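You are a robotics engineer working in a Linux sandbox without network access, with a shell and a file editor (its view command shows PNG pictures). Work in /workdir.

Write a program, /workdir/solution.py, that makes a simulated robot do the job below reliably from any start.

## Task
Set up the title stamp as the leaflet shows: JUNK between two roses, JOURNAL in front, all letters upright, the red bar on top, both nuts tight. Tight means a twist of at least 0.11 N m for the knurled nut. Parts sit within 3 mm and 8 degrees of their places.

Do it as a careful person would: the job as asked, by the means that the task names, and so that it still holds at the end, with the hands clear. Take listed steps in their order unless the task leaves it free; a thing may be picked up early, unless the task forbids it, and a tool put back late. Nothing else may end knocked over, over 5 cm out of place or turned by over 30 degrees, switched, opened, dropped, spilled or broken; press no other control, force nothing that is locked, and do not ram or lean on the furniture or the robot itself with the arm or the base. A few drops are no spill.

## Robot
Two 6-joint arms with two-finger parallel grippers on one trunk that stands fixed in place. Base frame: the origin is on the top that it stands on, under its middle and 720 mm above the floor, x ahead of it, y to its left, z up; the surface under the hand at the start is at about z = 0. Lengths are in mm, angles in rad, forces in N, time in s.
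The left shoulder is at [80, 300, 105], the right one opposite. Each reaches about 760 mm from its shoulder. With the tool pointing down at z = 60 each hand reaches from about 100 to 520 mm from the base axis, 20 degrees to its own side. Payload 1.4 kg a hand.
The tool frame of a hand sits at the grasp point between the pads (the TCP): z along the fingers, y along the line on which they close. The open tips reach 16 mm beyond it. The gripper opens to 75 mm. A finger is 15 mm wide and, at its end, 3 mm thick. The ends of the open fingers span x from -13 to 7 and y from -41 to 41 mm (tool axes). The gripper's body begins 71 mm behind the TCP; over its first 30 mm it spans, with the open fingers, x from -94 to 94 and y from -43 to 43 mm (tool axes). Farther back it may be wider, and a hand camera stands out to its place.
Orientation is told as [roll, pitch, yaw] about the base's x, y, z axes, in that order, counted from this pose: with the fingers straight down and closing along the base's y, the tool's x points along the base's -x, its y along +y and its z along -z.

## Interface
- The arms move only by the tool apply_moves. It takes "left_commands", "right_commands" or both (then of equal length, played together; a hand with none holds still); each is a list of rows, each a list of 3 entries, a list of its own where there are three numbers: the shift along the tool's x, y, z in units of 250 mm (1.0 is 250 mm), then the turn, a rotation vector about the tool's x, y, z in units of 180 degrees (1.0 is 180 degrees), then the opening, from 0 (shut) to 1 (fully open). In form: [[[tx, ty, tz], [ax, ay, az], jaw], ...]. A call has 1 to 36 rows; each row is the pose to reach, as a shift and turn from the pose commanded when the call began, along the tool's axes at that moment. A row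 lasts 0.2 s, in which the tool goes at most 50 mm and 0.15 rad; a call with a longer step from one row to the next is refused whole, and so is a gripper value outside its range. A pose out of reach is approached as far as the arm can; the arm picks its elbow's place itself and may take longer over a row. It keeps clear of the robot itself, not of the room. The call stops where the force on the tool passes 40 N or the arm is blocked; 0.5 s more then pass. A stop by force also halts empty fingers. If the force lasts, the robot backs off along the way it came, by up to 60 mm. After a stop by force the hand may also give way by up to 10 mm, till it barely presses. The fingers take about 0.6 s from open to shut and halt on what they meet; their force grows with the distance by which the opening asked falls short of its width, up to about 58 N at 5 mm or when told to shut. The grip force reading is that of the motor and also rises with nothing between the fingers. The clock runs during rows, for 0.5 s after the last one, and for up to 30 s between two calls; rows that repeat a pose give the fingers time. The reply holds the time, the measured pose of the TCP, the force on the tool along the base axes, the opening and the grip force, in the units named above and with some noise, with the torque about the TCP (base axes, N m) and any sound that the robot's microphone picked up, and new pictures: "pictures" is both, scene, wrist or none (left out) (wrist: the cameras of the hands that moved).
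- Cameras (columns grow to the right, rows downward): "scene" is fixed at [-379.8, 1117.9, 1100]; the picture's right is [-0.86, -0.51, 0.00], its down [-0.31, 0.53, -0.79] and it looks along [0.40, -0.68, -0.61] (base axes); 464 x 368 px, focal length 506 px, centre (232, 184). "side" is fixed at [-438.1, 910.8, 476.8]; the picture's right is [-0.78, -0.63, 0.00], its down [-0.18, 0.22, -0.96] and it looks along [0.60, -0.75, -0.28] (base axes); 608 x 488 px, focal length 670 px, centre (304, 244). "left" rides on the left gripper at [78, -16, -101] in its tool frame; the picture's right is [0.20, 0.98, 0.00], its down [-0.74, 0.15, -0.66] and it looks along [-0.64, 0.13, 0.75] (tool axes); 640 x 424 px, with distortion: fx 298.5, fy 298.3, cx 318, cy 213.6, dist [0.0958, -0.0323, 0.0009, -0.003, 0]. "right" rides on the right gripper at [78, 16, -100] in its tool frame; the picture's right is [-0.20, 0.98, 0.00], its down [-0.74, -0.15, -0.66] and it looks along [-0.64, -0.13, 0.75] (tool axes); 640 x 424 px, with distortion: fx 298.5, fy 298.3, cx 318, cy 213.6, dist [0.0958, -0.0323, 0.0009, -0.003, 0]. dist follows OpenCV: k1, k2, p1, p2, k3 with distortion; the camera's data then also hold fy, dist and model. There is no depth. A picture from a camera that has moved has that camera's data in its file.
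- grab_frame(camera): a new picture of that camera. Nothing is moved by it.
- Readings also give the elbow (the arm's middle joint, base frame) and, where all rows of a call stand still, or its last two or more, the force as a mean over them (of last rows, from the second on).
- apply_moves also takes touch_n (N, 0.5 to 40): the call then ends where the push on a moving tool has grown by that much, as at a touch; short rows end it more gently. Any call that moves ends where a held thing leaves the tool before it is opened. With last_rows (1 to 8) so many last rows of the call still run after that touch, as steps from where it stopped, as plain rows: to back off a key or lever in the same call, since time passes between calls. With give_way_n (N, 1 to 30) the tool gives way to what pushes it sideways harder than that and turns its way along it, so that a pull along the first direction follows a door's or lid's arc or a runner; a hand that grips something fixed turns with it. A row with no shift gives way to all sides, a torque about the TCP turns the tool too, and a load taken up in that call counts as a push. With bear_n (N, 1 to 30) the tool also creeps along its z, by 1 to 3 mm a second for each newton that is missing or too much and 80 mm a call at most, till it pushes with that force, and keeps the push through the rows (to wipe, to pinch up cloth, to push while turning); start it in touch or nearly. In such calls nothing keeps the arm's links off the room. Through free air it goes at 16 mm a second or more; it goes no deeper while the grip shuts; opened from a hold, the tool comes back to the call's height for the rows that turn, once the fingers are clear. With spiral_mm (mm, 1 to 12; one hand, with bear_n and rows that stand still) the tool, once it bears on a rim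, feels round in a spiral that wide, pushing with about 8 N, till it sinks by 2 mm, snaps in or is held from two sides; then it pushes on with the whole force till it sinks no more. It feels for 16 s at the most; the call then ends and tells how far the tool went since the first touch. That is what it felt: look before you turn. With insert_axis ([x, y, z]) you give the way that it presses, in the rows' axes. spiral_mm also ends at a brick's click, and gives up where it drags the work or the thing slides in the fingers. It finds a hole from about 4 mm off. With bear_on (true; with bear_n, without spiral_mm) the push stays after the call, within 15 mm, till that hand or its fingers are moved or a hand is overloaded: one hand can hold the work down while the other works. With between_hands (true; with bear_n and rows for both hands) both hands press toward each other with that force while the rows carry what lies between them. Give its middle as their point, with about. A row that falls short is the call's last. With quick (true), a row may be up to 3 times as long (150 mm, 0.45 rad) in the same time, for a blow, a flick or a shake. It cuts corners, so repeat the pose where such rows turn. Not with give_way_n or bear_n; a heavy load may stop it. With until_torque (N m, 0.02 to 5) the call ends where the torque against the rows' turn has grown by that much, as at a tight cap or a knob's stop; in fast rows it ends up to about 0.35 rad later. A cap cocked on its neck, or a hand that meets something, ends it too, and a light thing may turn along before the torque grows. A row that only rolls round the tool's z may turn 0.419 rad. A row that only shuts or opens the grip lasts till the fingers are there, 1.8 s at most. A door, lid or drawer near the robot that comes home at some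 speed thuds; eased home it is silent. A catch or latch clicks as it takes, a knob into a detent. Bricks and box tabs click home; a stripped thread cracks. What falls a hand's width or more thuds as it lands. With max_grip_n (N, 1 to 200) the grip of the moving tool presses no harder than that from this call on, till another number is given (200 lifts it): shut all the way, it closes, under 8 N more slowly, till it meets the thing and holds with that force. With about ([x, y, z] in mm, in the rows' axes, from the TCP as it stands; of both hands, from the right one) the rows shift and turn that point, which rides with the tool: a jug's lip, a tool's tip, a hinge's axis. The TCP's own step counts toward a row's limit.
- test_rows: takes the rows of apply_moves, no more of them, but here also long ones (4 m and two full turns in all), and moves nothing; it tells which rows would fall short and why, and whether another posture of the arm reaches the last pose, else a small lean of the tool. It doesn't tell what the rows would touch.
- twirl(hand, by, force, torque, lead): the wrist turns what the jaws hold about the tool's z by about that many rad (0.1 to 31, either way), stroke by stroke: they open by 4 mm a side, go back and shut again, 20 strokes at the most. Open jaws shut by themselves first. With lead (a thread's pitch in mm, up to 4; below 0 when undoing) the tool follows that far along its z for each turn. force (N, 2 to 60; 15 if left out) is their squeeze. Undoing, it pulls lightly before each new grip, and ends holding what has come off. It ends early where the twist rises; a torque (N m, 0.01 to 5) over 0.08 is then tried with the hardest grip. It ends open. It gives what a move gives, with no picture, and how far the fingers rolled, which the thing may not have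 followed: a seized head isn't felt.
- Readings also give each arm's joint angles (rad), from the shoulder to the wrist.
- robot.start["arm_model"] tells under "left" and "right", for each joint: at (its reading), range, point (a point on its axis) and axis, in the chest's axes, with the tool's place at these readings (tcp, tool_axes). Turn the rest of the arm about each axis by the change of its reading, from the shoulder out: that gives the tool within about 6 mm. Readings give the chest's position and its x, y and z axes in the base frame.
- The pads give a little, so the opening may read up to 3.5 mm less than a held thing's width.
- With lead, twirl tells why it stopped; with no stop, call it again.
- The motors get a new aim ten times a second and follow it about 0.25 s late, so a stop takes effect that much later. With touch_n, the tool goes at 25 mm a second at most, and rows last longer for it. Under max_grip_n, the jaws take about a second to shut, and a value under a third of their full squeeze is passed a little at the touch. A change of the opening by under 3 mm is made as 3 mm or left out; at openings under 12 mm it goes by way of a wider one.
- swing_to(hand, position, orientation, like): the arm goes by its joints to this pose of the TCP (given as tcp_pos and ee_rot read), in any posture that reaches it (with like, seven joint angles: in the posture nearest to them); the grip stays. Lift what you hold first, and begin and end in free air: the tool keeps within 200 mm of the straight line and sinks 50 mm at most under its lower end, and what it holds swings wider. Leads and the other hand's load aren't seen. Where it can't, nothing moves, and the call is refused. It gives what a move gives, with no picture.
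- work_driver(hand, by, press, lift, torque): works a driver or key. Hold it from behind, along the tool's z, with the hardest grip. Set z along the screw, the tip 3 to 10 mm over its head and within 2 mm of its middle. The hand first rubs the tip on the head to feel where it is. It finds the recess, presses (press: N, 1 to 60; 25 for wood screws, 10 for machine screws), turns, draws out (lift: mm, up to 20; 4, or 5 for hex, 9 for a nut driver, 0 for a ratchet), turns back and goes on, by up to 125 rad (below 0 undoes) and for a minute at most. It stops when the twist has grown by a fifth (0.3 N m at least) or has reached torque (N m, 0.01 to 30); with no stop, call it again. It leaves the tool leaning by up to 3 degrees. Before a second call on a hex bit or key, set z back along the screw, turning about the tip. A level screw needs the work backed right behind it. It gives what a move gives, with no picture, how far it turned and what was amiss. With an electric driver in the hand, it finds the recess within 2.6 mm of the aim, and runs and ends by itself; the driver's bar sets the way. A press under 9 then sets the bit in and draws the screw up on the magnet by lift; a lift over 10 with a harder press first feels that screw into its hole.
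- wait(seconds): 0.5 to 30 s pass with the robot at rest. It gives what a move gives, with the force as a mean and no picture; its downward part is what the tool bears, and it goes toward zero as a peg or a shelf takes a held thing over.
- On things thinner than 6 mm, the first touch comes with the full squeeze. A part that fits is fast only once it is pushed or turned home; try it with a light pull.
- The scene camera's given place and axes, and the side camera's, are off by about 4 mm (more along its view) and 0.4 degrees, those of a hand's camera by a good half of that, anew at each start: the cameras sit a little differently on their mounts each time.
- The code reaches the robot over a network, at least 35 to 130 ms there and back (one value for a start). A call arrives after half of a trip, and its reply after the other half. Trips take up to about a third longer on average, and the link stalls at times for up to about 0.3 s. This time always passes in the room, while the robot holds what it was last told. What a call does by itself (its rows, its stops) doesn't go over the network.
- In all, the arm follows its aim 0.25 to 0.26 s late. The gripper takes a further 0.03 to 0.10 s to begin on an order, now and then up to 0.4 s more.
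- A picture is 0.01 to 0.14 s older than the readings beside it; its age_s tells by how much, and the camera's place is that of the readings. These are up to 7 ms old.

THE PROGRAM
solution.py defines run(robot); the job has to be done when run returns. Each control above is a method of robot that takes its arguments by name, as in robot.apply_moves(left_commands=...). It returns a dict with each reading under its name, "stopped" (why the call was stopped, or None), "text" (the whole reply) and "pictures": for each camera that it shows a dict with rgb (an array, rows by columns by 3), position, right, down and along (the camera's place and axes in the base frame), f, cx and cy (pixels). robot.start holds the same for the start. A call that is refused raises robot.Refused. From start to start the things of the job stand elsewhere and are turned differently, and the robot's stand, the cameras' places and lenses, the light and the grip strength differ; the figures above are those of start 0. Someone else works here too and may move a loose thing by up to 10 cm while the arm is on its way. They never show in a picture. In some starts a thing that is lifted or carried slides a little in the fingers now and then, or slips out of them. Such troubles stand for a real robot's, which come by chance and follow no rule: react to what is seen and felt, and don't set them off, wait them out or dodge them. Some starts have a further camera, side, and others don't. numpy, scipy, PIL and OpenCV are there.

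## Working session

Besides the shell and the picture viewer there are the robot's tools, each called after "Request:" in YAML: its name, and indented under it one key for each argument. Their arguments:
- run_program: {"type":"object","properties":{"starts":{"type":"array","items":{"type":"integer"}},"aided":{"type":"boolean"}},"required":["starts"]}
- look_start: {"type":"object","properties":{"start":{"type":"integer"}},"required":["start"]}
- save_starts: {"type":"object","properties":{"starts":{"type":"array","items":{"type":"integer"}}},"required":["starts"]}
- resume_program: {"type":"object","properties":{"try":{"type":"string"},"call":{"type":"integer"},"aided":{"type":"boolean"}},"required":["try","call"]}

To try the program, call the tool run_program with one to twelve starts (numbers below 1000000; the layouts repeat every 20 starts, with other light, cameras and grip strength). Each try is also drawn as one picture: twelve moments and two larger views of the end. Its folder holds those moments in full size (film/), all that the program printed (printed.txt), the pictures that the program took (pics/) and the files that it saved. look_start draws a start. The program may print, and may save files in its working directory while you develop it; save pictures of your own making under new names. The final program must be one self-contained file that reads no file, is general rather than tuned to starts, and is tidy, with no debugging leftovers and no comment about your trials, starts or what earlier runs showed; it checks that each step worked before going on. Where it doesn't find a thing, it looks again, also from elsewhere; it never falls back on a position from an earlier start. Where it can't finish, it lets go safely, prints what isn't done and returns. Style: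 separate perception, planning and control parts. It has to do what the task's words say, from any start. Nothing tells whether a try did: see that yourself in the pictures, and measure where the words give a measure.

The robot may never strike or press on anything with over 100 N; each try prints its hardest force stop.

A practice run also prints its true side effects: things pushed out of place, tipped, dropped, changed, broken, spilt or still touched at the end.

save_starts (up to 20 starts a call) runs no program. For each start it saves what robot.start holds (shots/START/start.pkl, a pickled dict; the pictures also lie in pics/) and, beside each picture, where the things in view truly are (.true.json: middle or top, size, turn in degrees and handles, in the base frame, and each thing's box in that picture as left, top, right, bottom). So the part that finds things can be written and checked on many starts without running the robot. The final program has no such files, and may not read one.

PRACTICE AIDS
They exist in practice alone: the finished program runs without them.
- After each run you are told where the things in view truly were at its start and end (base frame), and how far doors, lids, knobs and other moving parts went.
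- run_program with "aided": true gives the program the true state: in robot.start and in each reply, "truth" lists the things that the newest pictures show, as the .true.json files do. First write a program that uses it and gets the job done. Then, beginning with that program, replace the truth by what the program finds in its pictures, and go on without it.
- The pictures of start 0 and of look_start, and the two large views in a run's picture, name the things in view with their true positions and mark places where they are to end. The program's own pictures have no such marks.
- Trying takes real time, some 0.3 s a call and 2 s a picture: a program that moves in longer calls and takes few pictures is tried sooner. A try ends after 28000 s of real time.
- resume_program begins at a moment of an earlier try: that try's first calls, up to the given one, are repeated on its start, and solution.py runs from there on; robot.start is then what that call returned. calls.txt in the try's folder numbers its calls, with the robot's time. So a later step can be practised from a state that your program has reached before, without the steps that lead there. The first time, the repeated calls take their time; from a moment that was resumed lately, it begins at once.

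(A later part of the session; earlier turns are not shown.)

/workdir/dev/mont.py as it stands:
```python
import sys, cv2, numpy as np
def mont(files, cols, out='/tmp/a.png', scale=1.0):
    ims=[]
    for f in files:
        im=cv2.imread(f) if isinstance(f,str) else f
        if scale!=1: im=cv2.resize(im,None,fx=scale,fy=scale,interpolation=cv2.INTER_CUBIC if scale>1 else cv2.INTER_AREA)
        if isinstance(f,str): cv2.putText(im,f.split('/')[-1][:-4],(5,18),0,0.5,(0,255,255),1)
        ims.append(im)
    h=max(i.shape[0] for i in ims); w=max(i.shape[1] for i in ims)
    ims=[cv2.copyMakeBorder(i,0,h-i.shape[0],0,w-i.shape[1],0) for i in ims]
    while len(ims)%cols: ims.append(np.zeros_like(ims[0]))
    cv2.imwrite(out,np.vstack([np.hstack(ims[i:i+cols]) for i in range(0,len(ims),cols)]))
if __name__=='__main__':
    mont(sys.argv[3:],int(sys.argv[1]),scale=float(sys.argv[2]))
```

```bash
cd /workdir; cat dev/dbg.py dev/load.py dev/build.sh; cat /tmp/t18.py /tmp/t9.py; nproc; free -g; df -h /workdir | tail -1; ls runs
```

```text
# ---- development only ----
import pickle as _pickle, traceback as _tb, time as _time
LOG = []
_F = open("dbg.txt", "w") if __name__ != "__main__" else None
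np.set_printoptions(suppress=True, linewidth=200, precision=1)
def dbg(*a):
    print(*a, file=_F, flush=True)
def _fmt(t): return np.r_[t[:3], np.degrees(t[3:])]
_O = [None]; _T0 = _time.time()
class _Spy:
    def __init__(s, robot):
        s.robot = robot; s.start = robot.start; s.Refused = robot.Refused; s.old = []
        if 'REPLAY' in globals():
            D = _pickle.load(open(f'/workdir/runs/{REPLAY[0]}/log.pkl', 'rb')); s.start = D['start']; s.old = D['log'][:REPLAY[1]]
        T = [t for t in s.start.get('truth', []) if 'stamp' in t['name']]
        if T:
            c = np.array([t['centre'] for t in T]); k = [t for t in T if t['name'] == 'letter k stamp']
            _O[0] = np.array(k[0]['centre']) - [35, -295, 27] if k else None
    def __getattr__(s, name):
        def f(**kw):
            if len(LOG) < len(s.old):
                r = dict(s.old[len(LOG)]['r']); r['pictures'] = {k: {**p, 'rgb': cv2.imdecode(p['rgb'], 1)} for k, p in r['pictures'].items()}
            else:
                r = getattr(s.robot, name)(**kw)
            e = dict(n=len(LOG) + 1, name=name, kw=kw, r={k: v for k, v in r.items() if k != 'pictures'})
            e['r']['pictures'] = {k: {**p, 'rgb': cv2.imencode('.png', p['rgb'])[1]} for k, p in r.get('pictures', {}).items()}
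            LOG.append(e)
            return r
        return f
def _truth_of(thing, r):
    T = r.get('truth')
    if not T or _O[0] is None: return ''
    key = {'rose stamp': 'rose'}.get(str(thing), 'letter ' + thing.glyph.lower() if isinstance(thing, Stamp) else str(thing))
    c = thing.boxes()[0].middle[:3, 3] if not isinstance(thing, Bar) else carry(thing.pose, (0, 0, 12))
    T = sorted((t for t in T if key in t['name']), key=lambda t: np.linalg.norm(t['centre'] - _O[0] - c))
    return f"TRUE d={T[0]['centre'] - _O[0] - c} tilt {T[0]['tilt']} vs {np.degrees(tilt_of(thing.pose)):.0f}" if T else 'TRUE -'
_call = Arm.call
def _logged_call(self, control, look=False, **kw):
    _call(self, control, look, **kw)
    e = LOG[-1]; r = self.reply; s = self.side
    e.update(side=s, tool=self.tool, command=self.command, camera=self.view.camera if look else None, mount=self.mount, grip=self.grip, holder=self.scene.holder.pose,
             load=str(self.load) if self.load else None, things=[copy.deepcopy(t.__dict__) | {'cls': type(t).__name__, 'held': t is self.load} for t in self.scene.things])
    up = self.tool[:3, :3] @ TOOL_DOWN; yaw = yaw_of(up)
    extra = {k: v for k, v in r.items() if not k.startswith(('left_', 'right_', 'chest', 'stopped')) and 'joints allow' not in k and k not in ('text', 'time', 'pictures', 'truth')}
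    opts = ''.join(' ' + k[:5] for k in ('touch_n', 'bear_n', 'spiral_mm', 'until_torque') if k in kw)
    dbg(f"#{e['n']} t={r['time']:.0f} {s[0]}{opts} {'PIC' if look else ''}{'' if not look or self.view.fitted else '(nofit)'} {self.tool[:3,3]} y={np.degrees(yaw):.0f} {np.degrees(turn_of(rotation((0,0,-yaw))@up))[:2]} "
        f"F={r[s+'_wrist_force']} w={r[s+'_width']} {(r['stopped'] or '')[:90]} {extra or ''} {'REACH' if 'reach' in r['text'] else ''}"
        + (f" m={carry(self.load.pose, HANDLING[type(self.load)].marks).ravel()} {_truth_of(self.load, r)}" if self.load and look else ''))
Arm.call = _logged_call
_init = Setback.__init__
def _setback(self, *a):
    _init(self, *a); dbg('SETBACK', *a)
Setback.__init__ = _setback
_transfer = Hands.transfer
def _logged_transfer(self, p):
    dbg(f'== {p.thing} {p.arm.side} {p.thing.pose[:3, 3]} -> {p.seat.goal(p.index)[:3, 3]} lean {np.degrees(tilt_of(p.grasp)):.0f} cost {p.cost:.1f} holder {_fmt(twist_to(np.eye(4), self.scene.holder.pose))[[0, 1, 5]]} wall {_time.time() - _T0:.0f}')
    _transfer(self, p)
Hands.transfer = _logged_transfer
_run = run
def run(robot):
    robot = _Spy(robot)
    try:
        _run(robot)
    except Exception:
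        dbg(_tb.format_exc()); print(_tb.format_exc()[-300:])
    finally:
        dbg(f'END wall {_time.time() - _T0:.0f} cpu {_time.process_time():.0f}')
        _pickle.dump(dict(start=robot.start, log=LOG), open('log.pkl', 'wb'))
import glob, pickle, sys, time
sys.path.insert(0,'/workdir/dev')
from mont import mont
for f in sorted(glob.glob('/workdir/src/[a-y]_*.py')): exec(compile(open(f).read(),f,'exec'))
np.set_printoptions(suppress=True, linewidth=170, precision=2)
def nominal(side):
    g=SIDES[side]
    return pose((78.33,-16.35*g,-100.95 if g>0 else -99.95),Rotation.from_matrix(np.array([[.203*g,.9792,0],[-.7388,.153*g,-.6563],[-.6427,.1333*g,.7545]]).T).as_matrix())
def bgr(v,sc=1):
    im=(v.image[...,::-1]*255).astype(np.uint8)
    return cv2.resize(im,None,fx=sc,fy=sc,interpolation=cv2.INTER_CUBIC) if sc!=1 else im.copy()
def dots(im,uv,col=(0,0,255),sc=1,r=1):
    for u in uv:
        if np.abs(u).max()<2000: cv2.circle(im,tuple(np.round(((u+.5)*sc-.5)*16).astype(int)),int(16*r),col,-1,cv2.LINE_AA,4)
    return im
def drawfit(fit,sc=1,im=None):
    v=fit.view
    if im is None: im=bgr(v,sc)
    uv=v.pixels(carry(fit.to_camera(fit.values),fit.edges[:,:3]))
    if fit.count: dots(im,uv[fit.met],(0,255,0),sc); dots(im,uv[~fit.met],(0,0,255),sc)
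    return im
def text(im,s,y=18): cv2.putText(im,s,(5,y),0,.55,(0,255,255),1,cv2.LINE_AA); return im
S5=(0,2,3,5,6,8,9,12,13,14,16,18)
def log5(s):
    L=pickle.load(open(f'/workdir/runs/005_start{s}/log.pkl','rb'))
    T=L[0]['r']['truth']; o=np.array([T[0]['centre'][0]-35,T[0]['centre'][1]-295,0]); V=[]
    for e in L[1:]:
        for k,p in e['r']['pictures'].items():
            v=View(p,k,e['r']); v.tag=e['tag']; v.truth=e['r']['truth']; v.mask_hand(nominal(k)); V.append(v)
    return L[0]['r'],o,V
def posed5(s):
    P=pickle.load(open('/tmp/poses5.pkl','rb')); st,o,V=log5(s)
    for side in SIDES:
        W=[v for v in V if v.side==side]; W=W[1:]+W[:1]
        for v,e in zip(W,P[s,side]): v.camera=e[3]
    return st,o,V
def tname(t): return '*' if 'rose' in t['name'] else t['name'].split()[1].upper()
def loadrun(d):
    D=pickle.load(open(f'/workdir/runs/{d}/log.pkl','rb')); L={e['n']:e for e in D['log']}
    T=D['start'].get('truth')
    if T: k=[t for t in T if t['name']=='letter k stamp']; D['o']=np.array(k[0]['centre'])-[35,-295,27] if k else None
    return D,L
def viewof(e):
    s=e['side']; p=dict(e['r']['pictures'][s]); p['rgb']=cv2.imdecode(p['rgb'],1)
    v=View(p,s,e['r']); v.camera=e['camera']; v.mask_hand(e['mount']); v.fitted=True; v.mount=e['mount']; return v
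def scatter(x,y,title,xr=None,yr=None,W=560,H=300,col=None):
    x=np.array(x);y=np.array(y); xr=xr or (x.min()-1e-6,x.max()+1e-6); yr=yr or (y.min()-1e-6,y.max()+1e-6)
    im=np.full((H,W,3),255,np.uint8); px=lambda a:int((a-xr[0])/(xr[1]-xr[0])*(W-20)+10); py=lambda b:int(H-10-(b-yr[0])/(yr[1]-yr[0])*(H-20))
    cv2.line(im,(px(0),0),(px(0),H),(190,190,190)); cv2.line(im,(0,py(0)),(W,py(0)),(190,190,190)); cv2.rectangle(im,(0,0),(W-1,H-1),(0,0,0))
    for i,(a,b) in enumerate(zip(x,y)): cv2.circle(im,(px(a),py(b)),2,(200,0,0) if col is None else col[i],-1)
    cv2.putText(im,f'{title} x[{xr[0]:.2f},{xr[1]:.2f}] y[{yr[0]:.2f},{yr[1]:.2f}]',(5,15),0,.45,(0,0,200),1,cv2.LINE_AA); return im
#!/bin/bash
# usage: build.sh [final] [extra file]
cd /workdir
if [ "$1" = final ]; then cat src/[a-z]_*.py > solution.py; else cat src/[a-y]_*.py ${1:-src/z_run.py} dev/dbg.py > solution.py; fi
python3 -c "import ast;ast.parse(open('solution.py').read())" && wc -l solution.py
exec(open('/workdir/dev/load.py').read())
import re
ims=[]
for d in sys.argv[1:]:
    D,L=loadrun(d); lines=open(f'/workdir/runs/{d}/dbg.txt').read().split('\n'); seen=set()
    for i,l in enumerate(lines):
        m=re.match(r"SETBACK the (rose stamp|stamp \w) isn't",l)
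        if m and m[1] not in seen:
            seen.add(m[1]); n=int(lines[i-1].split()[0][1:]); e=L[n]; v=viewof(e); g='*' if 'rose' in m[1] else m[1][-1]
            t=min((t for t in e['things'] if t.get('glyph')==g),key=lambda t:np.linalg.norm(t['pose'][:2,3]-e['tool'][:2,3]))
            lab=read_label(v,t['pose'],5.0); u=v.project(t['pose'][:3,3]).astype(int)
            im=cv2.resize(bgr(v)[u[1]-50:u[1]+50,u[0]-50:u[0]+50],None,fx=3,fy=3,interpolation=cv2.INTER_CUBIC)
            ims.append(text(text(im,f'{d[-1]} #{n} {g} z{e["tool"][2,3]:.0f}'),f'{lab.glyph} {lab.score:.2f} {lab.margin:.2f}',290))
mont(ims,6)
exec(open('/workdir/dev/load.py').read())
D,L=loadrun(sys.argv[1]); ims=[]
for n in map(int,sys.argv[2:]):
    ims.append(text(bgr(viewof(L[n]))[:300],str(n)))
mont(ims,3)
2
               total        used        free      shared  buff/cache   available
Mem:               3           0           2           0           1           3
Swap:              0           0           0
/dev/vda        252G  3.7G   78G   5% /
002_start1
003_start1
004_start1
005_start0
005_start12
005_start13
005_start14
005_start16
005_start18
005_start2
005_start3
005_start5
005_start6
005_start8
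005_start9
006_start0
007_start0
007_start22
008_start0
009_start0
010_start0
011_start0
012_start0
013_start0
013_start1
013_start2
013_start3
013_start4
013_start6
```

```bash
cd /workdir; sed -n 55,135p runs/013_start2/dbg.txt | cut -c1-230
```

```text
#52 t=102 r touch PIC [ 5.5 45.5 76.4] y=-1 [-0.1  3.1] F=[-0.2, -0.4, 0.7] w=13.3 stopped in row 1 (right hand): the force on the tool changed by as much as was asked; the    m=[ 9.4 45.6 30. ] TRUE d=[ 3.6  0.4 18.1] tilt 10 vs 
#53 t=103 r touch PIC [ 6.6 45.7 76.1] y=-1 [-0.   2.6] F=[-4.0, -2.7, 4.5] w=13.3    m=[10.9 45.9 29.7] TRUE d=[ 3.3  0.2 18.4] tilt 10 vs 2
#54 t=104 r touch PIC [ 5.2 46.  76.2] y=-0 [-0.  3.] F=[-0.9, 0.1, 1.0] w=13.3 stopped in row 2 (right hand): the force on the tool changed by as much as was asked; the    m=[ 9.2 46.2 29.7] TRUE d=[ 2.8 -0.1 18.3] tilt 10 vs 3
#55 t=105 r touch PIC [ 4.5 45.1 77.2] y=-1 [-0.1  3.2] F=[-2.4, -3.0, -0.2] w=13.3 stopped in row 1 (right hand): the force on the tool changed by as much as was asked; the    m=[ 8.3 45.3 30.7] TRUE d=[ 2.7 -0.2 18.3] tilt 9 vs 
#56 t=106 r PIC [ 8.4 46.3 76.4] y=-0 [-0.2  1.8] F=[-1.0, 0.7, 4.3] w=13.3    m=[13.3 46.4 30. ] TRUE d=[ 3.2 -0.3 18. ] tilt 11 vs 1
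#57 t=108 r touch PIC [ 7.2 46.4 76.5] y=-0 [-0.1  2.2] F=[-0.7, 0.4, 1.1] w=13.3 stopped in row 2 (right hand): the force on the tool changed by as much as was asked; the    m=[11.9 46.5 30. ] TRUE d=[ 2.5 -0.4 18. ] tilt 11 vs 2
#58 t=109 r touch PIC [ 6.1 45.4 76.7] y=-0 [-0.   2.4] F=[-1.7, -1.2, 0.2] w=13.3 stopped in row 2 (right hand): the force on the tool changed by as much as was asked; the    m=[10.6 45.6 30.3] TRUE d=[ 2.7 -0.5 18.7] tilt 10 vs 
#59 t=110 r touch PIC [ 7.3 45.9 76.2] y=-0 [-0.4  2.3] F=[-3.5, -2.7, 5.2] w=13.3    m=[11.8 45.9 29.8] TRUE d=[ 2.5  0.1 18.2] tilt 10 vs 2
#60 t=112 r touch PIC [ 5.8 45.3 76.3] y=-0 [-0.3  2.7] F=[-1.8, -0.3, 0.4] w=13.3 stopped in row 2 (right hand): the force on the tool changed by as much as was asked; the    m=[10.  45.3 29.8] TRUE d=[ 3.2 -0.4 18.2] tilt 10 vs 
#61 t=113 r touch PIC [ 4.3 45.4 76. ] y=-0 [-0.2  3.4] F=[1.6, 2.8, 3.0] w=13.3 stopped in row 2 (right hand): the force on the tool changed by as much as was asked; the    m=[ 8.  45.4 29.5] TRUE d=[ 2.9 -0.4 18.5] tilt 9 vs 3
#62 t=114 r touch PIC [ 6.  45.3 76. ] y=-0 [-0.2  2.3] F=[-2.2, -1.0, 4.8] w=13.3    m=[10.5 45.4 29.5] TRUE d=[ 2.8 -0.4 18.5] tilt 10 vs 2
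#63 t=116 r touch PIC [ 4.8 45.4 76.1] y=-0 [-0.2  2.7] F=[0.2, -0.4, 0.8] w=13.3 stopped in row 2 (right hand): the force on the tool changed by as much as was asked; the    m=[ 9.  45.5 29.7] TRUE d=[ 3.1  0.5 18.3] tilt 10 vs 2
#64 t=117 r touch PIC [ 4.  44.6 76.3] y=-0 [-0.3  2.9] F=[-3.0, -2.9, -1.6] w=13.3 stopped in row 1 (right hand): the force on the tool changed by as much as was asked; the    m=[ 8.  44.6 29.8] TRUE d=[ 3.   0.4 18.2] tilt 10 vs
#65 t=134 r bear_ spira PIC [ 2.8 44.7 75.5] y=-1 [0.3 3.7] F=[1.3, 2.4, 7.4] w=13.3  {'the right tool went since the first touch': [-0.7, -0.4, 0.0]}  m=[ 6.3 45.1 29. ] TRUE d=[ 3.5  0.1 18. ] tilt 9 vs 3
#66 t=135 r PIC [ 5.7 44.8 76. ] y=0 [-0.3  2.7] F=[-4.8, -2.5, 3.6] w=13.3    m=[ 9.9 44.9 29.5] TRUE d=[ 3.2  0.1 18.5] tilt 10 vs 2
#67 t=137 r touch PIC [ 4.3 45.3 76. ] y=-0 [-0.3  3.1] F=[0.1, 1.0, 1.0] w=13.3 stopped in row 2 (right hand): the force on the tool changed by as much as was asked; the    m=[ 8.1 45.3 29.5] TRUE d=[ 2.9 -0.3 18.5] tilt 10 vs 3
#68 t=138 r touch PIC [ 4.2 45.4 76.2] y=-0 [-0.3  3.2] F=[0.0, 0.2, 0.5] w=13.3 stopped in row 2 (right hand): the force on the tool changed by as much as was asked; the    m=[ 8.  45.5 29.7] TRUE d=[ 3.  -0.5 18.3] tilt 10 vs 3
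#69 t=140 r touch PIC [ 6.4 45.9 76.2] y=-0 [-0.3  2.9] F=[0.2, 3.2, 7.6] w=13.3    m=[10.5 45.9 29.7] TRUE d=[ 2.6  0.1 18.3] tilt 10 vs 2
#70 t=141 r touch PIC [ 5.9 45.6 75.9] y=-0 [-0.1  2.8] F=[-4.0, -0.4, 8.4] w=13.3    m=[10.  45.7 29.4] TRUE d=[ 3.   0.3 18.6] tilt 10 vs 2
#71 t=142 r touch PIC [ 5.8 45.9 75.9] y=-0 [-0.3  3. ] F=[-3.9, -1.8, 9.2] w=13.3    m=[ 9.7 45.9 29.4] TRUE d=[ 3.3  0.1 18.6] tilt 10 vs 3
#72 t=143 r touch PIC [ 5.4 46.2 75.8] y=-0 [-0.5  3.1] F=[-4.2, -3.5, 8.9] w=13.3    m=[ 9.3 46.1 29.3] TRUE d=[ 3.7 -0.2 18.7] tilt 10 vs 3
#73 t=144 r touch PIC [ 5.  46.3 75.6] y=-0 [-0.4  3. ] F=[-3.5, -1.9, 11.2] w=13.3    m=[ 9.  46.2 29.2] TRUE d=[ 3.1 -0.3 17.9] tilt 10 vs 3
#74 t=145 r touch PIC [ 2.3 45.7 75.7] y=-1 [-0.3  3.7] F=[-2.9, -1.9, -0.3] w=13.3 stopped in row 1 (right hand): the force on the tool changed by as much as was asked; the    m=[ 5.7 45.7 29.2] TRUE d=[ 3.1  0.3 17.8] tilt 9 vs 
#75 t=146 r PIC [ 5.1 45.7 76.4] y=-1 [-0.3  3.1] F=[-4.1, -3.5, 3.2] w=13.3    m=[ 9.  45.7 29.9] TRUE d=[ 3.   0.3 18.1] tilt 10 vs 3
SETBACK the rose stamp won't go into its place
#76 t=148 r PIC [-72.1  60.   59.1] y=-0 [-0.  -0.5] F=[0.0, 0.5, 1.4] w=13.3    m=[-65.2  60.2  12.9] TRUE d=[ 1.6 -0.1 18.1] tilt 13 vs 1
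#77 t=149 r PIC [-73.8  58.4  59.7] y=-0 [-0.6 -0.1] F=[2.3, 1.8, 0.0] w=13.3    m=[-67.2  58.2  13.5] TRUE d=[ 2.4 -0.3 18.5] tilt 13 vs 1
#78 t=150 r PIC [-74.9  60.   62.2] y=-0 [-0.3  0.2] F=[-1.1, -1.5, -0.7] w=13.3    m=[-68.6  60.   16. ] TRUE d=[ 2.7  0.  18. ] tilt 13 vs 0
#79 t=151 r touch PIC [-76.2  60.5  57.9] y=-0 [-0.   0.5] F=[0.5, -0.1, 0.8] w=13.3    m=[-70.2  60.7  11.7] TRUE d=[ 2.1  0.3 18.3] tilt 12 vs 0
#80 t=152 r touch PIC [-76.4  59.9  54.2] y=-0 [-0.3  0.7] F=[-1.0, -2.1, -0.2] w=13.3    m=[-70.6  59.8   7.9] TRUE d=[ 2.5  0.1 18.1] tilt 12 vs 0
#81 t=154 r touch PIC [-76.4  59.2  50.2] y=-0 [-0.5  0.6] F=[0.9, 2.2, 1.1] w=13.3    m=[-70.5  59.1   3.9] TRUE d=[ 2.5 -0.2 18.1] tilt 12 vs 0
#82 t=155 r  [-76.2  59.3  51. ] y=-0 [-0.5  0.6] F=[-1.1, -2.2, -0.2] w=20.3   
#83 t=156 r PIC [-76.1  59.8  76.7] y=-0 [-0.6  0.7] F=[0.2, 1.2, -0.6] w=20.3   
== rose stamp left [-70.4  59.3  45.9] -> [21.5 47.3 48. ] lean 0 cost 1.5 holder [ 0.2 -0.1 -0.3] wall 299
#84 t=159 r  [ -50.4 -298.3  135.9] y=-0 [-0.5 -1.1] F=[-1.5, -0.1, -1.8] w=20.3   
#85 t=162 l PIC [-69.5  70.3  77. ] y=-89 [-0.2 -0. ] F=[-1.2, 2.1, -1.2] w=28.5   
SETBACK the rose stamp isn't where it was
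#86 t=163 l  [-69.3  68.8  77.1] y=-89 [-0.2 -0.1] F=[-0.5, 0.9, -0.7] w=36.3   
#87 t=164 l PIC [-68.8  72.4  98.7] y=-89 [-0.2  0. ] F=[0.2, -0.8, -0.5] w=36.3   
#88 t=168 l PIC [-57.4 113.  130.8] y=-3 [ 0.  -0.1] F=[1.2, -1.5, -0.4] w=0.0   
== rose stamp right [-62.3  56.6  48. ] -> [ 20.9 -47.7  48. ] lean 0 cost 1.4 holder [ 0.2 -0.1 -0.3] wall 308
#89 t=171 l  [-54.8 371.7 140.4] y=0 [ 0.1 -0.4] F=[-0.3, 0.0, 0.5] w=0.0   
#90 t=174 r PIC [-57.7  52.   76.6] y=79 [-1.  -0.3] F=[-1.1, -2.8, -0.9] w=30.4   
SETBACK the rose stamp isn't where it was
#91 t=175 r  [-58.4  52.   75.4] y=79 [-1.  -0.2] F=[0.8, 3.0, -0.1] w=38.2   
#92 t=176 r PIC [-56.   52.1  94.2] y=79 [-1.5 -0.3] F=[0.2, -0.7, -1.3] w=38.2   
== stamp J left [-25.  295.6  48. ] -> [21.3 28.3 48. ] lean 0 cost 1.9 holder [ 0.2 -0.1 -0.3] wall 315
#93 t=179 r  [ -50.2 -296.6  136.5] y=-0 [-0.4 -1. ] F=[-1.1, 0.0, -0.8] w=38.2   
#94 t=183 l PIC [-27.8 301.1  80.9] y=-89 [ 0.1 -0.5] F=[0.1, 0.2, -0.7] w=30.0   
#95 t=184 l PIC [-25.2 296.   79.7] y=-91 [ 0.2 -0. ] F=[-1.7, 1.3, -2.4] w=30.0   
#96 t=186 l touch PIC [-23.7 296.1  53.3] y=-90 [ 0.1 -0. ] F=[0.2, 0.1, 1.8] w=30.0   
SETBACK the stamp J isn't where it was
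#97 t=187 l  [-23.6 295.1  53.6] y=-90 [0. 0.] F=[-0.2, 0.6, 0.0] w=37.8   
#98 t=188 l PIC [-23.4 298.4 101.1] y=-89 [0.2 0. ] F=[-0.2, 0.4, -2.2] w=37.8   
== stamp J right [ -25.  -244.8   48. ] -> [21.3 28.3 48. ] lean 0 cost 2.7 holder [ 0.2 -0.1 -0.3] wall 324
#99 t=192 l  [-56.1 375.1 140.5] y=-0 [ 0.1 -0.4] F=[0.9, 0.1, -1.5] w=37.8   
#100 t=195 r PIC [ -21.4 -250.4   78.2] y=90 [-0.8  0. ] F=[0.6, 0.3, 0.6] w=30.4   
#101 t=196 r PIC [ -23.4 -250.5   78.4] y=90 [-0.3  0.2] F=[-0.4, -0.4, -1.1] w=30.4   
#102 t=198 r touch PIC [ -25.8 -248.4   54.9] y=91 [-0.2  0.1] F=[0.1, 0.0, 1.0] w=30.4   
#103 t=199 r touch PIC [ -24.6 -249.1   52.7] y=91 [ 0.4 -0. ] F=[-1.5, -0.7, -1.1] w=30.4   
#104 t=201 r PIC [ -24.4 -249.1   52.7] y=91 [ 0.4 -0. ] F=[0.4, -0.2, -1.1] w=13.3   
#105 t=202 r  [ -27.5 -249.6  101.9] y=91 [ 0.4 -0.1] F=[-0.4, 0.5, -1.1] w=13.3   
#106 t=205 r PIC [ 25.1  22.6 101.3] y=91 [-0.5  0.1] F=[-2.6, -3.5, -1.4] w=13.3    m=[25.3 26.9 54.6] TRUE d=[1.  0.1 0.4] tilt 0 vs 1
#107 t=206 r PIC [ 25.2  24.  101.9] y=91 [-0.2  0.3] F=[-1.9, -3.7, -0.6] w=13.3    m=[25.1 28.1 55.1] TRUE d=[ 0.1 -0.2 -0.1] tilt 0 vs 1
#108 t=207 r PIC [ 22.5  24.1 102.5] y=91 [0.5 0.1] F=[1.0, 0.1, 0.0] w=13.3    m=[21.9 28.3 55.8] TRUE d=[ 1.1 -0.4  0.2] tilt 1 vs 0
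#109 t=210 r touch PIC [21.1 22.9 70.2] y=91 [0.9 0.4] F=[2.5, 1.4, 0.4] w=13.3    m=[20.1 27.  23.5] TRUE d=[ 0.7 -0.1  0.5] tilt 1 vs 1
#110 t=211 r touch PIC [21.2 24.3 71.8] y=91 [ 0.5 -0.1] F=[0.0, 0.5, -1.4] w=13.3    m=[20.5 28.7 25.1] TRUE d=[ 0.4  0.3 -0.1] tilt 1 vs 0
#111 t=212 r touch PIC [21.2 24.4 71.9] y=91 [ 0.5 -0.1] F=[1.5, 1.7, 0.5] w=13.3    m=[20.5 28.8 25.2] TRUE d=[ 0.4  0.2 -0.2] tilt 1 vs 0
#112 t=213 r touch PIC [21.1 24.5 72.3] y=91 [ 0.4 -0.2] F=[-0.1, -0.9, -0.8] w=13.3    m=[20.6 29.  25.6] TRUE d=[0.4 0.1 0.4] tilt 1 vs 0
#113 t=214 r touch PIC [21.8 24.4 55.1] y=91 [ 0.3 -0.3] F=[0.2, 0.3, 1.0] w=13.3    m=[21.3 29.   8.5] TRUE d=[0.8 0.1 0.5] tilt 1 vs 0
#114 t=215 r  [21.4 25.7 54.6] y=91 [ 0.3 -0.4] F=[0.4, -0.8, 1.1] w=20.3   
#115 t=217 r PIC [22.1 25.2 78.4] y=91 [ 0.3 -0.2] F=[-0.3, 0.6, -1.4] w=20.3   
SETBACK not seen in its pocket
#116 t=218 r  [20.9 26.7 79.5] y=91 [ 0.1 -0.5] F=[2.2, 2.3, 0.7] w=28.5   
#117 t=219 r PIC [24.2 27.4 98.8] y=91 [-0.8 -0.5] F=[-0.8, -3.3, 0.5] w=28.5   
#118 t=222 r PIC [ 31.4   2.9 129. ] y=0 [ 1.9 -2.8] F=[0.4, 0.4, -0.3] w=0.0   
#119 t=226 r  [ -49.1 -295.7  136.4] y=-1 [-0.4 -1.1] F=[0.7, -0.1, 0.6] w=0.0   
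#120 t=228 l PIC [ 30.8 111.2 130.6] y=-0 [-0.1 -0.8] F=[-2.6, 1.2, -1.6] w=0.8   
#121 t=231 l  [-53.7 371.4 141.3] y=0 [ 0.2 -0.4] F=[1.6, 0.0, 1.1] w=0.8   
#122 t=234 r PIC [121.7   4.7 131. ] y=0 [ 7.6 -9.7] F=[-4.0, -2.6, -2.0] w=0.0   
#123 t=236 r PIC [-54.8   3.7 127.5] y=6 [-0.2 -0.9] F=[1.3, 2.7, 1.1] w=0.0   
```

```bash
cd /workdir; grep -n "#254 " runs/013_start6/dbg.txt; awk '/^#238 /,/^#262 /' runs/013_start6/dbg.txt | cut -c1-250; ls runs/013_start6; cat runs/013_start6/printed.txt
```

```text
282:#254 t=472 r PIC [-0.9 83.8 95.9] y=136 [ 0.4 -0.4] F=[1.9, 1.7, 0.4] w=33.7   
#238 t=450 r touch PIC [ 85.2 139.6  23.9] y=90 [ 0.8 -0.6] F=[1.4, 0.7, 0.4] w=37.7   
#239 t=451 r touch PIC [ 84.3 136.7  24.1] y=90 [ 0.8 -0.8] F=[0.3, 0.7, -0.9] w=37.7   
#240 t=452 r touch PIC [ 85.2 137.7  25.6] y=90 [ 0.6 -1. ] F=[-3.0, -2.6, -0.7] w=37.7   
#241 t=454 r PIC [ 86.6 139.3  27.6] y=90 [ 0.4 -1.3] F=[-3.3, -3.2, -0.6] w=21.8   
#242 t=455 r  [ 85.9 135.6  48.5] y=90 [ 0.5 -1. ] F=[-1.2, -1.0, -1.6] w=21.8   
#243 t=457 r PIC [ 3.6 82.5 95. ] y=60 [ 0.3 -0.1] F=[3.0, 2.4, 0.8] w=21.8    m=[ 1.6 82.2 73.5] TRUE d=[3.4 1.7 3. ] tilt 2 vs 1
#244 t=458 r touch PIC [ 0.6 82.2 88.8] y=60 [-0.1 -0.7] F=[2.1, 1.7, 1.1] w=21.8    m=[-1.2 82.  67.2] TRUE d=[3.2 2.  3.3] tilt 1 vs 0
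#245 t=459 r touch PIC [ 1.7 83.1 90.3] y=60 [-0.3 -1. ] F=[0.1, -2.1, -0.8] w=21.8    m=[-0.  83.  68.8] TRUE d=[3.  2.  3.7] tilt 1 vs 0
#246 t=460 r touch PIC [ 0.8 82.  88.8] y=60 [-0.2 -0.7] F=[0.9, 1.1, 0.5] w=21.8    m=[-1.  81.8 67.3] TRUE d=[3.  2.2 3.2] tilt 1 vs 0
#247 t=461 r touch PIC [ 0.9 82.  88.9] y=60 [-0.2 -0.7] F=[0.1, -0.6, -0.5] w=21.8    m=[-0.9 81.8 67.3] TRUE d=[2.9 2.2 3.2] tilt 1 vs 0
#248 t=462 r touch PIC [ 2.2 83.  89.9] y=60 [-0.3 -0.4] F=[0.5, 1.0, 0.1] w=21.8    m=[ 0.4 82.7 68.3] TRUE d=[2.6 2.3 3.2] tilt 2 vs 0
#249 t=464 r touch PIC [ 2.1 82.7 89.2] y=60 [-0.3 -0.3] F=[0.2, 1.2, 0.1] w=21.8    m=[ 0.3 82.4 67.6] TRUE d=[2.7 2.6 3.9] tilt 2 vs 0
#250 t=465 r touch PIC [ 1.8 82.2 87.5] y=60 [-0.4 -0.5] F=[1.6, 3.1, -0.1] w=21.8    m=[-0.  81.9 65.9] TRUE d=[3.  2.1 3.6] tilt 1 vs 0
#251 t=466 r touch PIC [ 1.4 81.6 82.4] y=60 [-0.  -0.8] F=[0.9, 2.1, 3.8] w=21.8    m=[-0.4 81.5 60.9] TRUE d=[3.4 2.6 3.6] tilt 1 vs 0
#252 t=468 r  [ 0.9 79.9 82.4] y=60 [-0.2 -0.7] F=[-0.6, -0.8, 0.5] w=33.7   
#253 t=469 r PIC [  2.9  82.2 109.6] y=60 [-0.1 -0.9] F=[-1.3, -0.6, -2.3] w=33.7   
#254 t=472 r PIC [-0.9 83.8 95.9] y=136 [ 0.4 -0.4] F=[1.9, 1.7, 0.4] w=33.7   
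SETBACK the nut isn't on its stud
#255 t=473 r  [ 1.  81.3 95.4] y=136 [ 0.4 -0. ] F=[1.0, 0.7, 1.0] w=41.8   
#256 t=474 r PIC [-0.2 84.8 99.5] y=136 [ 0.3 -0.2] F=[-0.7, -1.3, -1.4] w=41.8   
#257 t=475 r PIC [-1.6 83.8 95.9] y=136 [ 0.5 -0.2] F=[-0.3, 0.3, -0.7] w=33.7   
SETBACK the nut isn't on its stud
#258 t=476 r  [ 0.7 81.5 95.5] y=136 [ 0.3 -0.1] F=[-0.1, -1.0, -1.0] w=41.8   
#259 t=477 r PIC [-1.2 84.3 98.3] y=136 [ 0.3 -0.2] F=[-0.7, -0.7, -0.7] w=41.8   
#260 t=478 r PIC [-2.1 84.  96.4] y=136 [ 0.5 -0.2] F=[0.8, 0.8, 1.4] w=33.7   
SETBACK the nut isn't on its stud
#261 t=480 r  [ 0.2 81.5 96.1] y=136 [ 0.1 -0. ] F=[-1.1, -1.9, -1.5] w=41.8   
#262 t=481 r PIC [-1.9 85.1 99.6] y=136 [ 0.  -0.3] F=[-0.4, -1.8, -0.6] w=41.8   
calls.txt
dbg.txt
film
film.png
log.pkl
pics
printed.txt
solution.py
not done: ["J (the stamp J isn't where it was)", "nut (the nut isn't on its stud)"]
```

```bash
cd /workdir; sed -n 1,54p runs/013_start2/dbg.txt | sed 's/stopped in row \(.\).*the  *m=/STOP\1 m=/' | cut -c1-200
```

```text
#1 t=2 l PIC(nofit) [268.5 110.3 147.5] y=-17 [-0.2  0.1] F=[-0.5, 0.0, -1.6] w=0.0   
#2 t=5 l  [-58.1 370.2 140. ] y=0 [0.2 0.5] F=[0.5, 0.5, -0.6] w=0.0   
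#3 t=7 r PIC(nofit) [ 270.6 -108.7  147.7] y=17 [ 0.3 -0.2] F=[-0.1, 0.7, 0.4] w=0.0   
#4 t=9 r PIC [  -3.9 -226.8  132.1] y=-0 [-0.2 -0.1] F=[1.6, -0.1, 1.4] w=0.0   
#5 t=12 r PIC [ 100.  -130.9  131.4] y=0 [ 1.3 -3.2] F=[-2.4, -1.5, -1.6] w=0.0   
#6 t=14 r PIC [ 98.1   0.  129.3] y=1 [ 5.3 -6.6] F=[-3.9, -2.6, -1.2] w=0.0   
#7 t=17 r  [ -53.4 -297.   140.2] y=-0 [ 0.1 -0.4] F=[-0.4, -0.4, 0.1] w=0.0   
#8 t=20 l PIC [ 98.5 129.  130.8] y=-0 [-0.1 -0.4] F=[-3.5, 1.0, -0.6] w=0.0   
#9 t=22 l PIC [ -4.9 225.7 130.2] y=0 [0.3 0.6] F=[1.3, -1.5, 0.6] w=0.0   
== rose stamp left [ 35.2 295.2  48. ] -> [21.  47.5 48. ] lean 0 cost 1.2 holder [0. 0. 0.] wall 24
#10 t=25 l PIC [ 32.6 292.   80.4] y=0 [0.  0.1] F=[-0.4, 0.7, 0.4] w=30.0   
#11 t=27 l touch PIC [ 29.  295.5  54.3] y=-1 [-0.  0.] F=[-0.1, -0.2, 0.9] w=30.0   
#12 t=28 l touch PIC [ 29.4 296.1  53.5] y=-1 [-0.   0.2] F=[-2.5, 0.7, -0.7] w=30.0   
#13 t=29 l PIC [ 30.9 295.9  53. ] y=-0 [-0.   0.1] F=[0.8, -0.5, 0.1] w=13.3   
#14 t=31 l  [ 32.2 295.5 101.9] y=-0 [0.  0.1] F=[-0.3, -0.8, -1.4] w=13.3   
#15 t=34 l PIC [ 20.8  50.6 103.3] y=-91 [-0.1 -0. ] F=[-2.1, 3.2, -1.4] w=13.3    m=[19.9 46.2 56.3] TRUE d=[ 0.1 -0.3  0.7] tilt 1 vs 0
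#16 t=36 l touch PIC [19.3 52.7 72.8] y=-91 [-0.4  0.4] F=[0.5, -0.6, 1.0] w=13.3    m=[18.1 48.7 25.7] TRUE d=[ 0.8 -0.6  0.3] tilt 1 vs 0
#17 t=38 l touch PIC [21.3 51.7 70.3] y=-91 [-0.1  0.1] F=[-1.8, 1.9, -1.7] w=13.3    m=[20.4 47.4 23.3] TRUE d=[ 0.6 -0.4  0.7] tilt 1 vs 0
#18 t=39 l touch PIC [22.  51.4 54.8] y=-90 [-0.2  0.2] F=[-0.1, -0.4, 2.0] w=13.3    m=[21.  47.2  7.8] TRUE d=[ 1.  -0.1  0.2] tilt 1 vs 0
#19 t=40 l  [21.9 50.5 51.6] y=-91 [-0.2  0.3] F=[1.9, -2.9, 0.0] w=20.3   
#20 t=42 l PIC [22.7 50.4 78.6] y=-90 [0.1 0. ] F=[-0.1, -0.5, -1.1] w=20.3   
SETBACK not seen in its pocket
#21 t=43 l  [23.  49.7 79.2] y=-90 [ 0.1 -0.1] F=[-1.0, 0.0, -1.4] w=28.5   
#22 t=44 l PIC [22.7 50.5 99. ] y=-90 [0.1 0.1] F=[0.0, 0.7, -1.1] w=28.5   
== rose stamp right [ -25. -195.   48.] -> [20.6 47.4 48. ] lean 0 cost 1.4 holder [-0.3 -0.1  0. ] wall 50
#23 t=47 l  [-56.6 373.3 141.2] y=0 [-0.  -0.3] F=[-2.2, -0.1, -1.7] w=28.5   
#24 t=49 r PIC [ -28.7 -195.1   82.1] y=0 [ 0.6 -0.2] F=[0.2, 0.6, 0.8] w=30.0   
#25 t=51 r touch PIC [ -30.5 -194.5   52.9] y=-0 [0.  0.4] F=[0.6, -0.3, 0.8] w=30.0   
#26 t=52 r PIC [ -31.  -194.5   52.2] y=-0 [-0.2  0.4] F=[2.7, 0.1, 4.2] w=13.3   
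#27 t=54 r  [ -31.7 -195.7  100.8] y=-0 [-0.3  0.3] F=[-0.7, 0.6, 0.1] w=13.3   
#28 t=57 r PIC [ 14.9  48.3 102. ] y=-0 [-0.2  0.2] F=[-2.0, -1.4, -0.2] w=13.3    m=[21.1 48.4 55.7] TRUE d=[-0.1 -0.4  0.3] tilt 0 vs 0
#29 t=58 r touch PIC [14.6 47.9 94.8] y=-0 [-0.2  0.4] F=[-2.1, -2.5, -0.9] w=13.3 STOP1 m=[20.7 48.  48.5] TRUE d=[0.3 0.  0.5] tilt 0 vs 0
#30 t=59 r touch PIC [14.9 47.9 95.2] y=-0 [-0.1  0.5] F=[-3.5, -2.8, -0.9] w=13.3 STOP1 m=[20.8 48.1 48.9] TRUE d=[ 0.1 -0.1  0.1] tilt 0 vs 0
#31 t=61 r touch PIC [15.5 48.3 94.5] y=-0 [0.  0.4] F=[-3.3, -3.7, -1.6] w=13.3 STOP1 m=[21.6 48.6 48.2] TRUE d=[ 0.4 -0.5 -0.2] tilt 0 vs 0
#32 t=62 r touch PIC [15.6 48.3 94.8] y=-0 [0.2 0.3] F=[-2.1, -4.0, -2.2] w=13.3 STOP1 m=[21.8 48.7 48.6] TRUE d=[ 0.3 -0.5  0.4] tilt 0 vs 0
#33 t=63 r touch PIC [15.8 48.  94.3] y=-0 [-0.1  0.7] F=[-0.4, -0.9, 0.7] w=13.3 STOP1 m=[21.7 48.2 48. ] TRUE d=[ 0.2 -0.1  0. ] tilt 0 vs 0
#34 t=64 r touch PIC [15.7 47.7 94.8] y=-0 [0.  0.4] F=[-2.6, -2.9, -0.9] w=13.3 STOP1 m=[21.8 47.9 48.5] TRUE d=[0.2 0.1 0.5] tilt 0 vs 0
#35 t=65 r touch PIC [15.8 47.6 94.2] y=-0 [0.1 0.4] F=[-2.6, -4.5, -2.0] w=13.3 STOP1 m=[21.9 47.9 48. ] TRUE d=[0.1 0.2 0. ] tilt 0 vs 0
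#36 t=66 r touch PIC [16.4 47.6 94.9] y=-0 [-0.   0.3] F=[-2.2, -2.5, -1.2] w=13.3 STOP1 m=[22.6 47.8 48.7] TRUE d=[-0.6  0.2  0.3] tilt 0 vs 0
#37 t=67 r PIC [10.5 46.4 90.8] y=-0 [1.1 1.1] F=[1.2, -1.0, 23.1] w=13.3    m=[16.  47.5 44.5] TRUE d=[ 1.7 -0.   3.6] tilt 4 vs 1
#38 t=69 r touch PIC [ 9.9 47.2 90.4] y=-0 [0.9 1.3] F=[1.0, -1.4, 30.5] w=13.3    m=[15.3 48.2 44.1] TRUE d=[ 1.4 -0.8  3.9] tilt 5 vs 1
#39 t=70 r touch PIC [ 4.6 47.8 76.9] y=0 [-0.8  3. ] F=[-1.4, -0.7, 24.2] w=13.7    m=[ 8.6 47.4 30.4] TRUE d=[ 2.4  0.4 16.6] tilt 8 vs 3
#40 t=71 r touch PIC [ 3.2 47.4 76. ] y=0 [-0.7  3. ] F=[0.5, 1.1, 18.8] w=13.3    m=[ 7.1 47.1 29.6] TRUE d=[ 2.9 -0.3 17.5] tilt 9 vs 3
#41 t=72 r touch PIC [ 3.5 47.7 76.2] y=0 [-1.   3.3] F=[-3.9, -1.5, 12.6] w=13.3    m=[ 7.3 47.2 29.7] TRUE d=[ 2.7  0.5 17.4] tilt 9 vs 3
#42 t=73 r touch PIC [ 3.2 47.  76.1] y=0 [-0.4  3.1] F=[-0.4, 1.8, 16.5] w=13.3    m=[ 7.1 46.9 29.6] TRUE d=[ 2.9 -0.  17.4] tilt 9 vs 3
#43 t=74 r touch PIC [ 3.6 46.6 76.1] y=-0 [-0.1  3.4] F=[-1.6, 2.3, 15.6] w=13.3    m=[ 7.2 46.8 29.6] TRUE d=[ 2.6  0.3 17.4] tilt 9 vs 3
#44 t=75 r touch PIC [ 3.6 46.5 76.2] y=-0 [-0.1  3.4] F=[-1.0, 0.6, 13.5] w=13.3    m=[ 7.3 46.7 29.7] TRUE d=[ 3.6  0.3 17.4] tilt 9 vs 3
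#45 t=76 r touch PIC [ 1.7 45.7 75.8] y=-0 [0.1 3.7] F=[-1.8, -2.3, 0.9] w=13.3 STOP1 m=[ 5.1 46.  29.3] TRUE d=[ 3.7  0.1 18.7] tilt 9 vs 3
#46 t=93 r bear_ spira PIC [ 0.8 45.2 75.5] y=-0 [0.5 4.8] F=[1.0, 2.9, 7.2] w=13.3  {'the right tool went since the first touch': [0.0, -0.4, 0.1]}  m=[ 3.3 45.9 28.9] TRUE d=[ 4.1 -0.6 18.1] tilt 8 
#47 t=94 r PIC [ 4.4 45.7 76.2] y=0 [-0.3  2.7] F=[-4.8, -2.5, 5.7] w=13.3    m=[ 8.6 45.7 29.7] TRUE d=[ 3.6  0.2 18.3] tilt 10 vs 2
#48 t=96 r touch PIC [ 3.  45.2 76.4] y=0 [-0.2  3.1] F=[-2.3, -2.5, -1.3] w=13.3 STOP2 m=[ 6.8 45.3 29.9] TRUE d=[ 3.2 -0.3 18.1] tilt 10 vs 3
#49 t=98 r touch PIC [ 5.  45.3 76.9] y=-0 [-0.3  3.2] F=[-2.9, -2.6, 0.0] w=13.3 STOP2 m=[ 8.8 45.3 30.4] TRUE d=[ 3.2 -0.3 18.6] tilt 10 vs 3
#50 t=99 r touch PIC [ 5.9 45.4 76.4] y=-0 [-0.1  3.2] F=[-0.6, -1.0, -0.5] w=13.3 STOP2 m=[ 9.8 45.5 29.9] TRUE d=[ 3.2 -0.5 18.1] tilt 10 vs 3
#51 t=100 r touch PIC [ 7.3 45.8 76.3] y=-0 [-0.4  2.8] F=[-4.9, -2.5, 2.8] w=13.3    m=[11.4 45.8 29.9] TRUE d=[ 2.7  0.2 18.1] tilt 10 vs 2
```

```bash
cd /workdir; awk '/^== knurled/,0' runs/013_start6/dbg.txt | grep -n -B14 "^#243" | cut -c1-200; python3 /tmp/t9.py 013_start6 236 237 238 240 241 243 251 253 254
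```

```text
1-== knurled nut right [ 85.1 139.   16.9] -> [-0.1 82.  70.5] lean 0 cost 3.2 holder [-0.2  0.  -0.1] wall 500
2-#236 t=447 r PIC [ 86.4 140.8  52.5] y=90 [ 0.3 -0.9] F=[-2.4, -3.4, -1.6] w=37.7   
3-#237 t=449 r touch PIC [ 84.6 138.4  22.4] y=90 [ 0.8 -0.3] F=[-3.5, -3.2, -1.2] w=37.7   
4-#238 t=450 r touch PIC [ 85.2 139.6  23.9] y=90 [ 0.8 -0.6] F=[1.4, 0.7, 0.4] w=37.7   
5-#239 t=451 r touch PIC [ 84.3 136.7  24.1] y=90 [ 0.8 -0.8] F=[0.3, 0.7, -0.9] w=37.7   
6-#240 t=452 r touch PIC [ 85.2 137.7  25.6] y=90 [ 0.6 -1. ] F=[-3.0, -2.6, -0.7] w=37.7   
7-#241 t=454 r PIC [ 86.6 139.3  27.6] y=90 [ 0.4 -1.3] F=[-3.3, -3.2, -0.6] w=21.8   
8-#242 t=455 r  [ 85.9 135.6  48.5] y=90 [ 0.5 -1. ] F=[-1.2, -1.0, -1.6] w=21.8   
9:#243 t=457 r PIC [ 3.6 82.5 95. ] y=60 [ 0.3 -0.1] F=[3.0, 2.4, 0.8] w=21.8    m=[ 1.6 82.2 73.5] TRUE d=[3.4 1.7 3. ] tilt 2 vs 1
```

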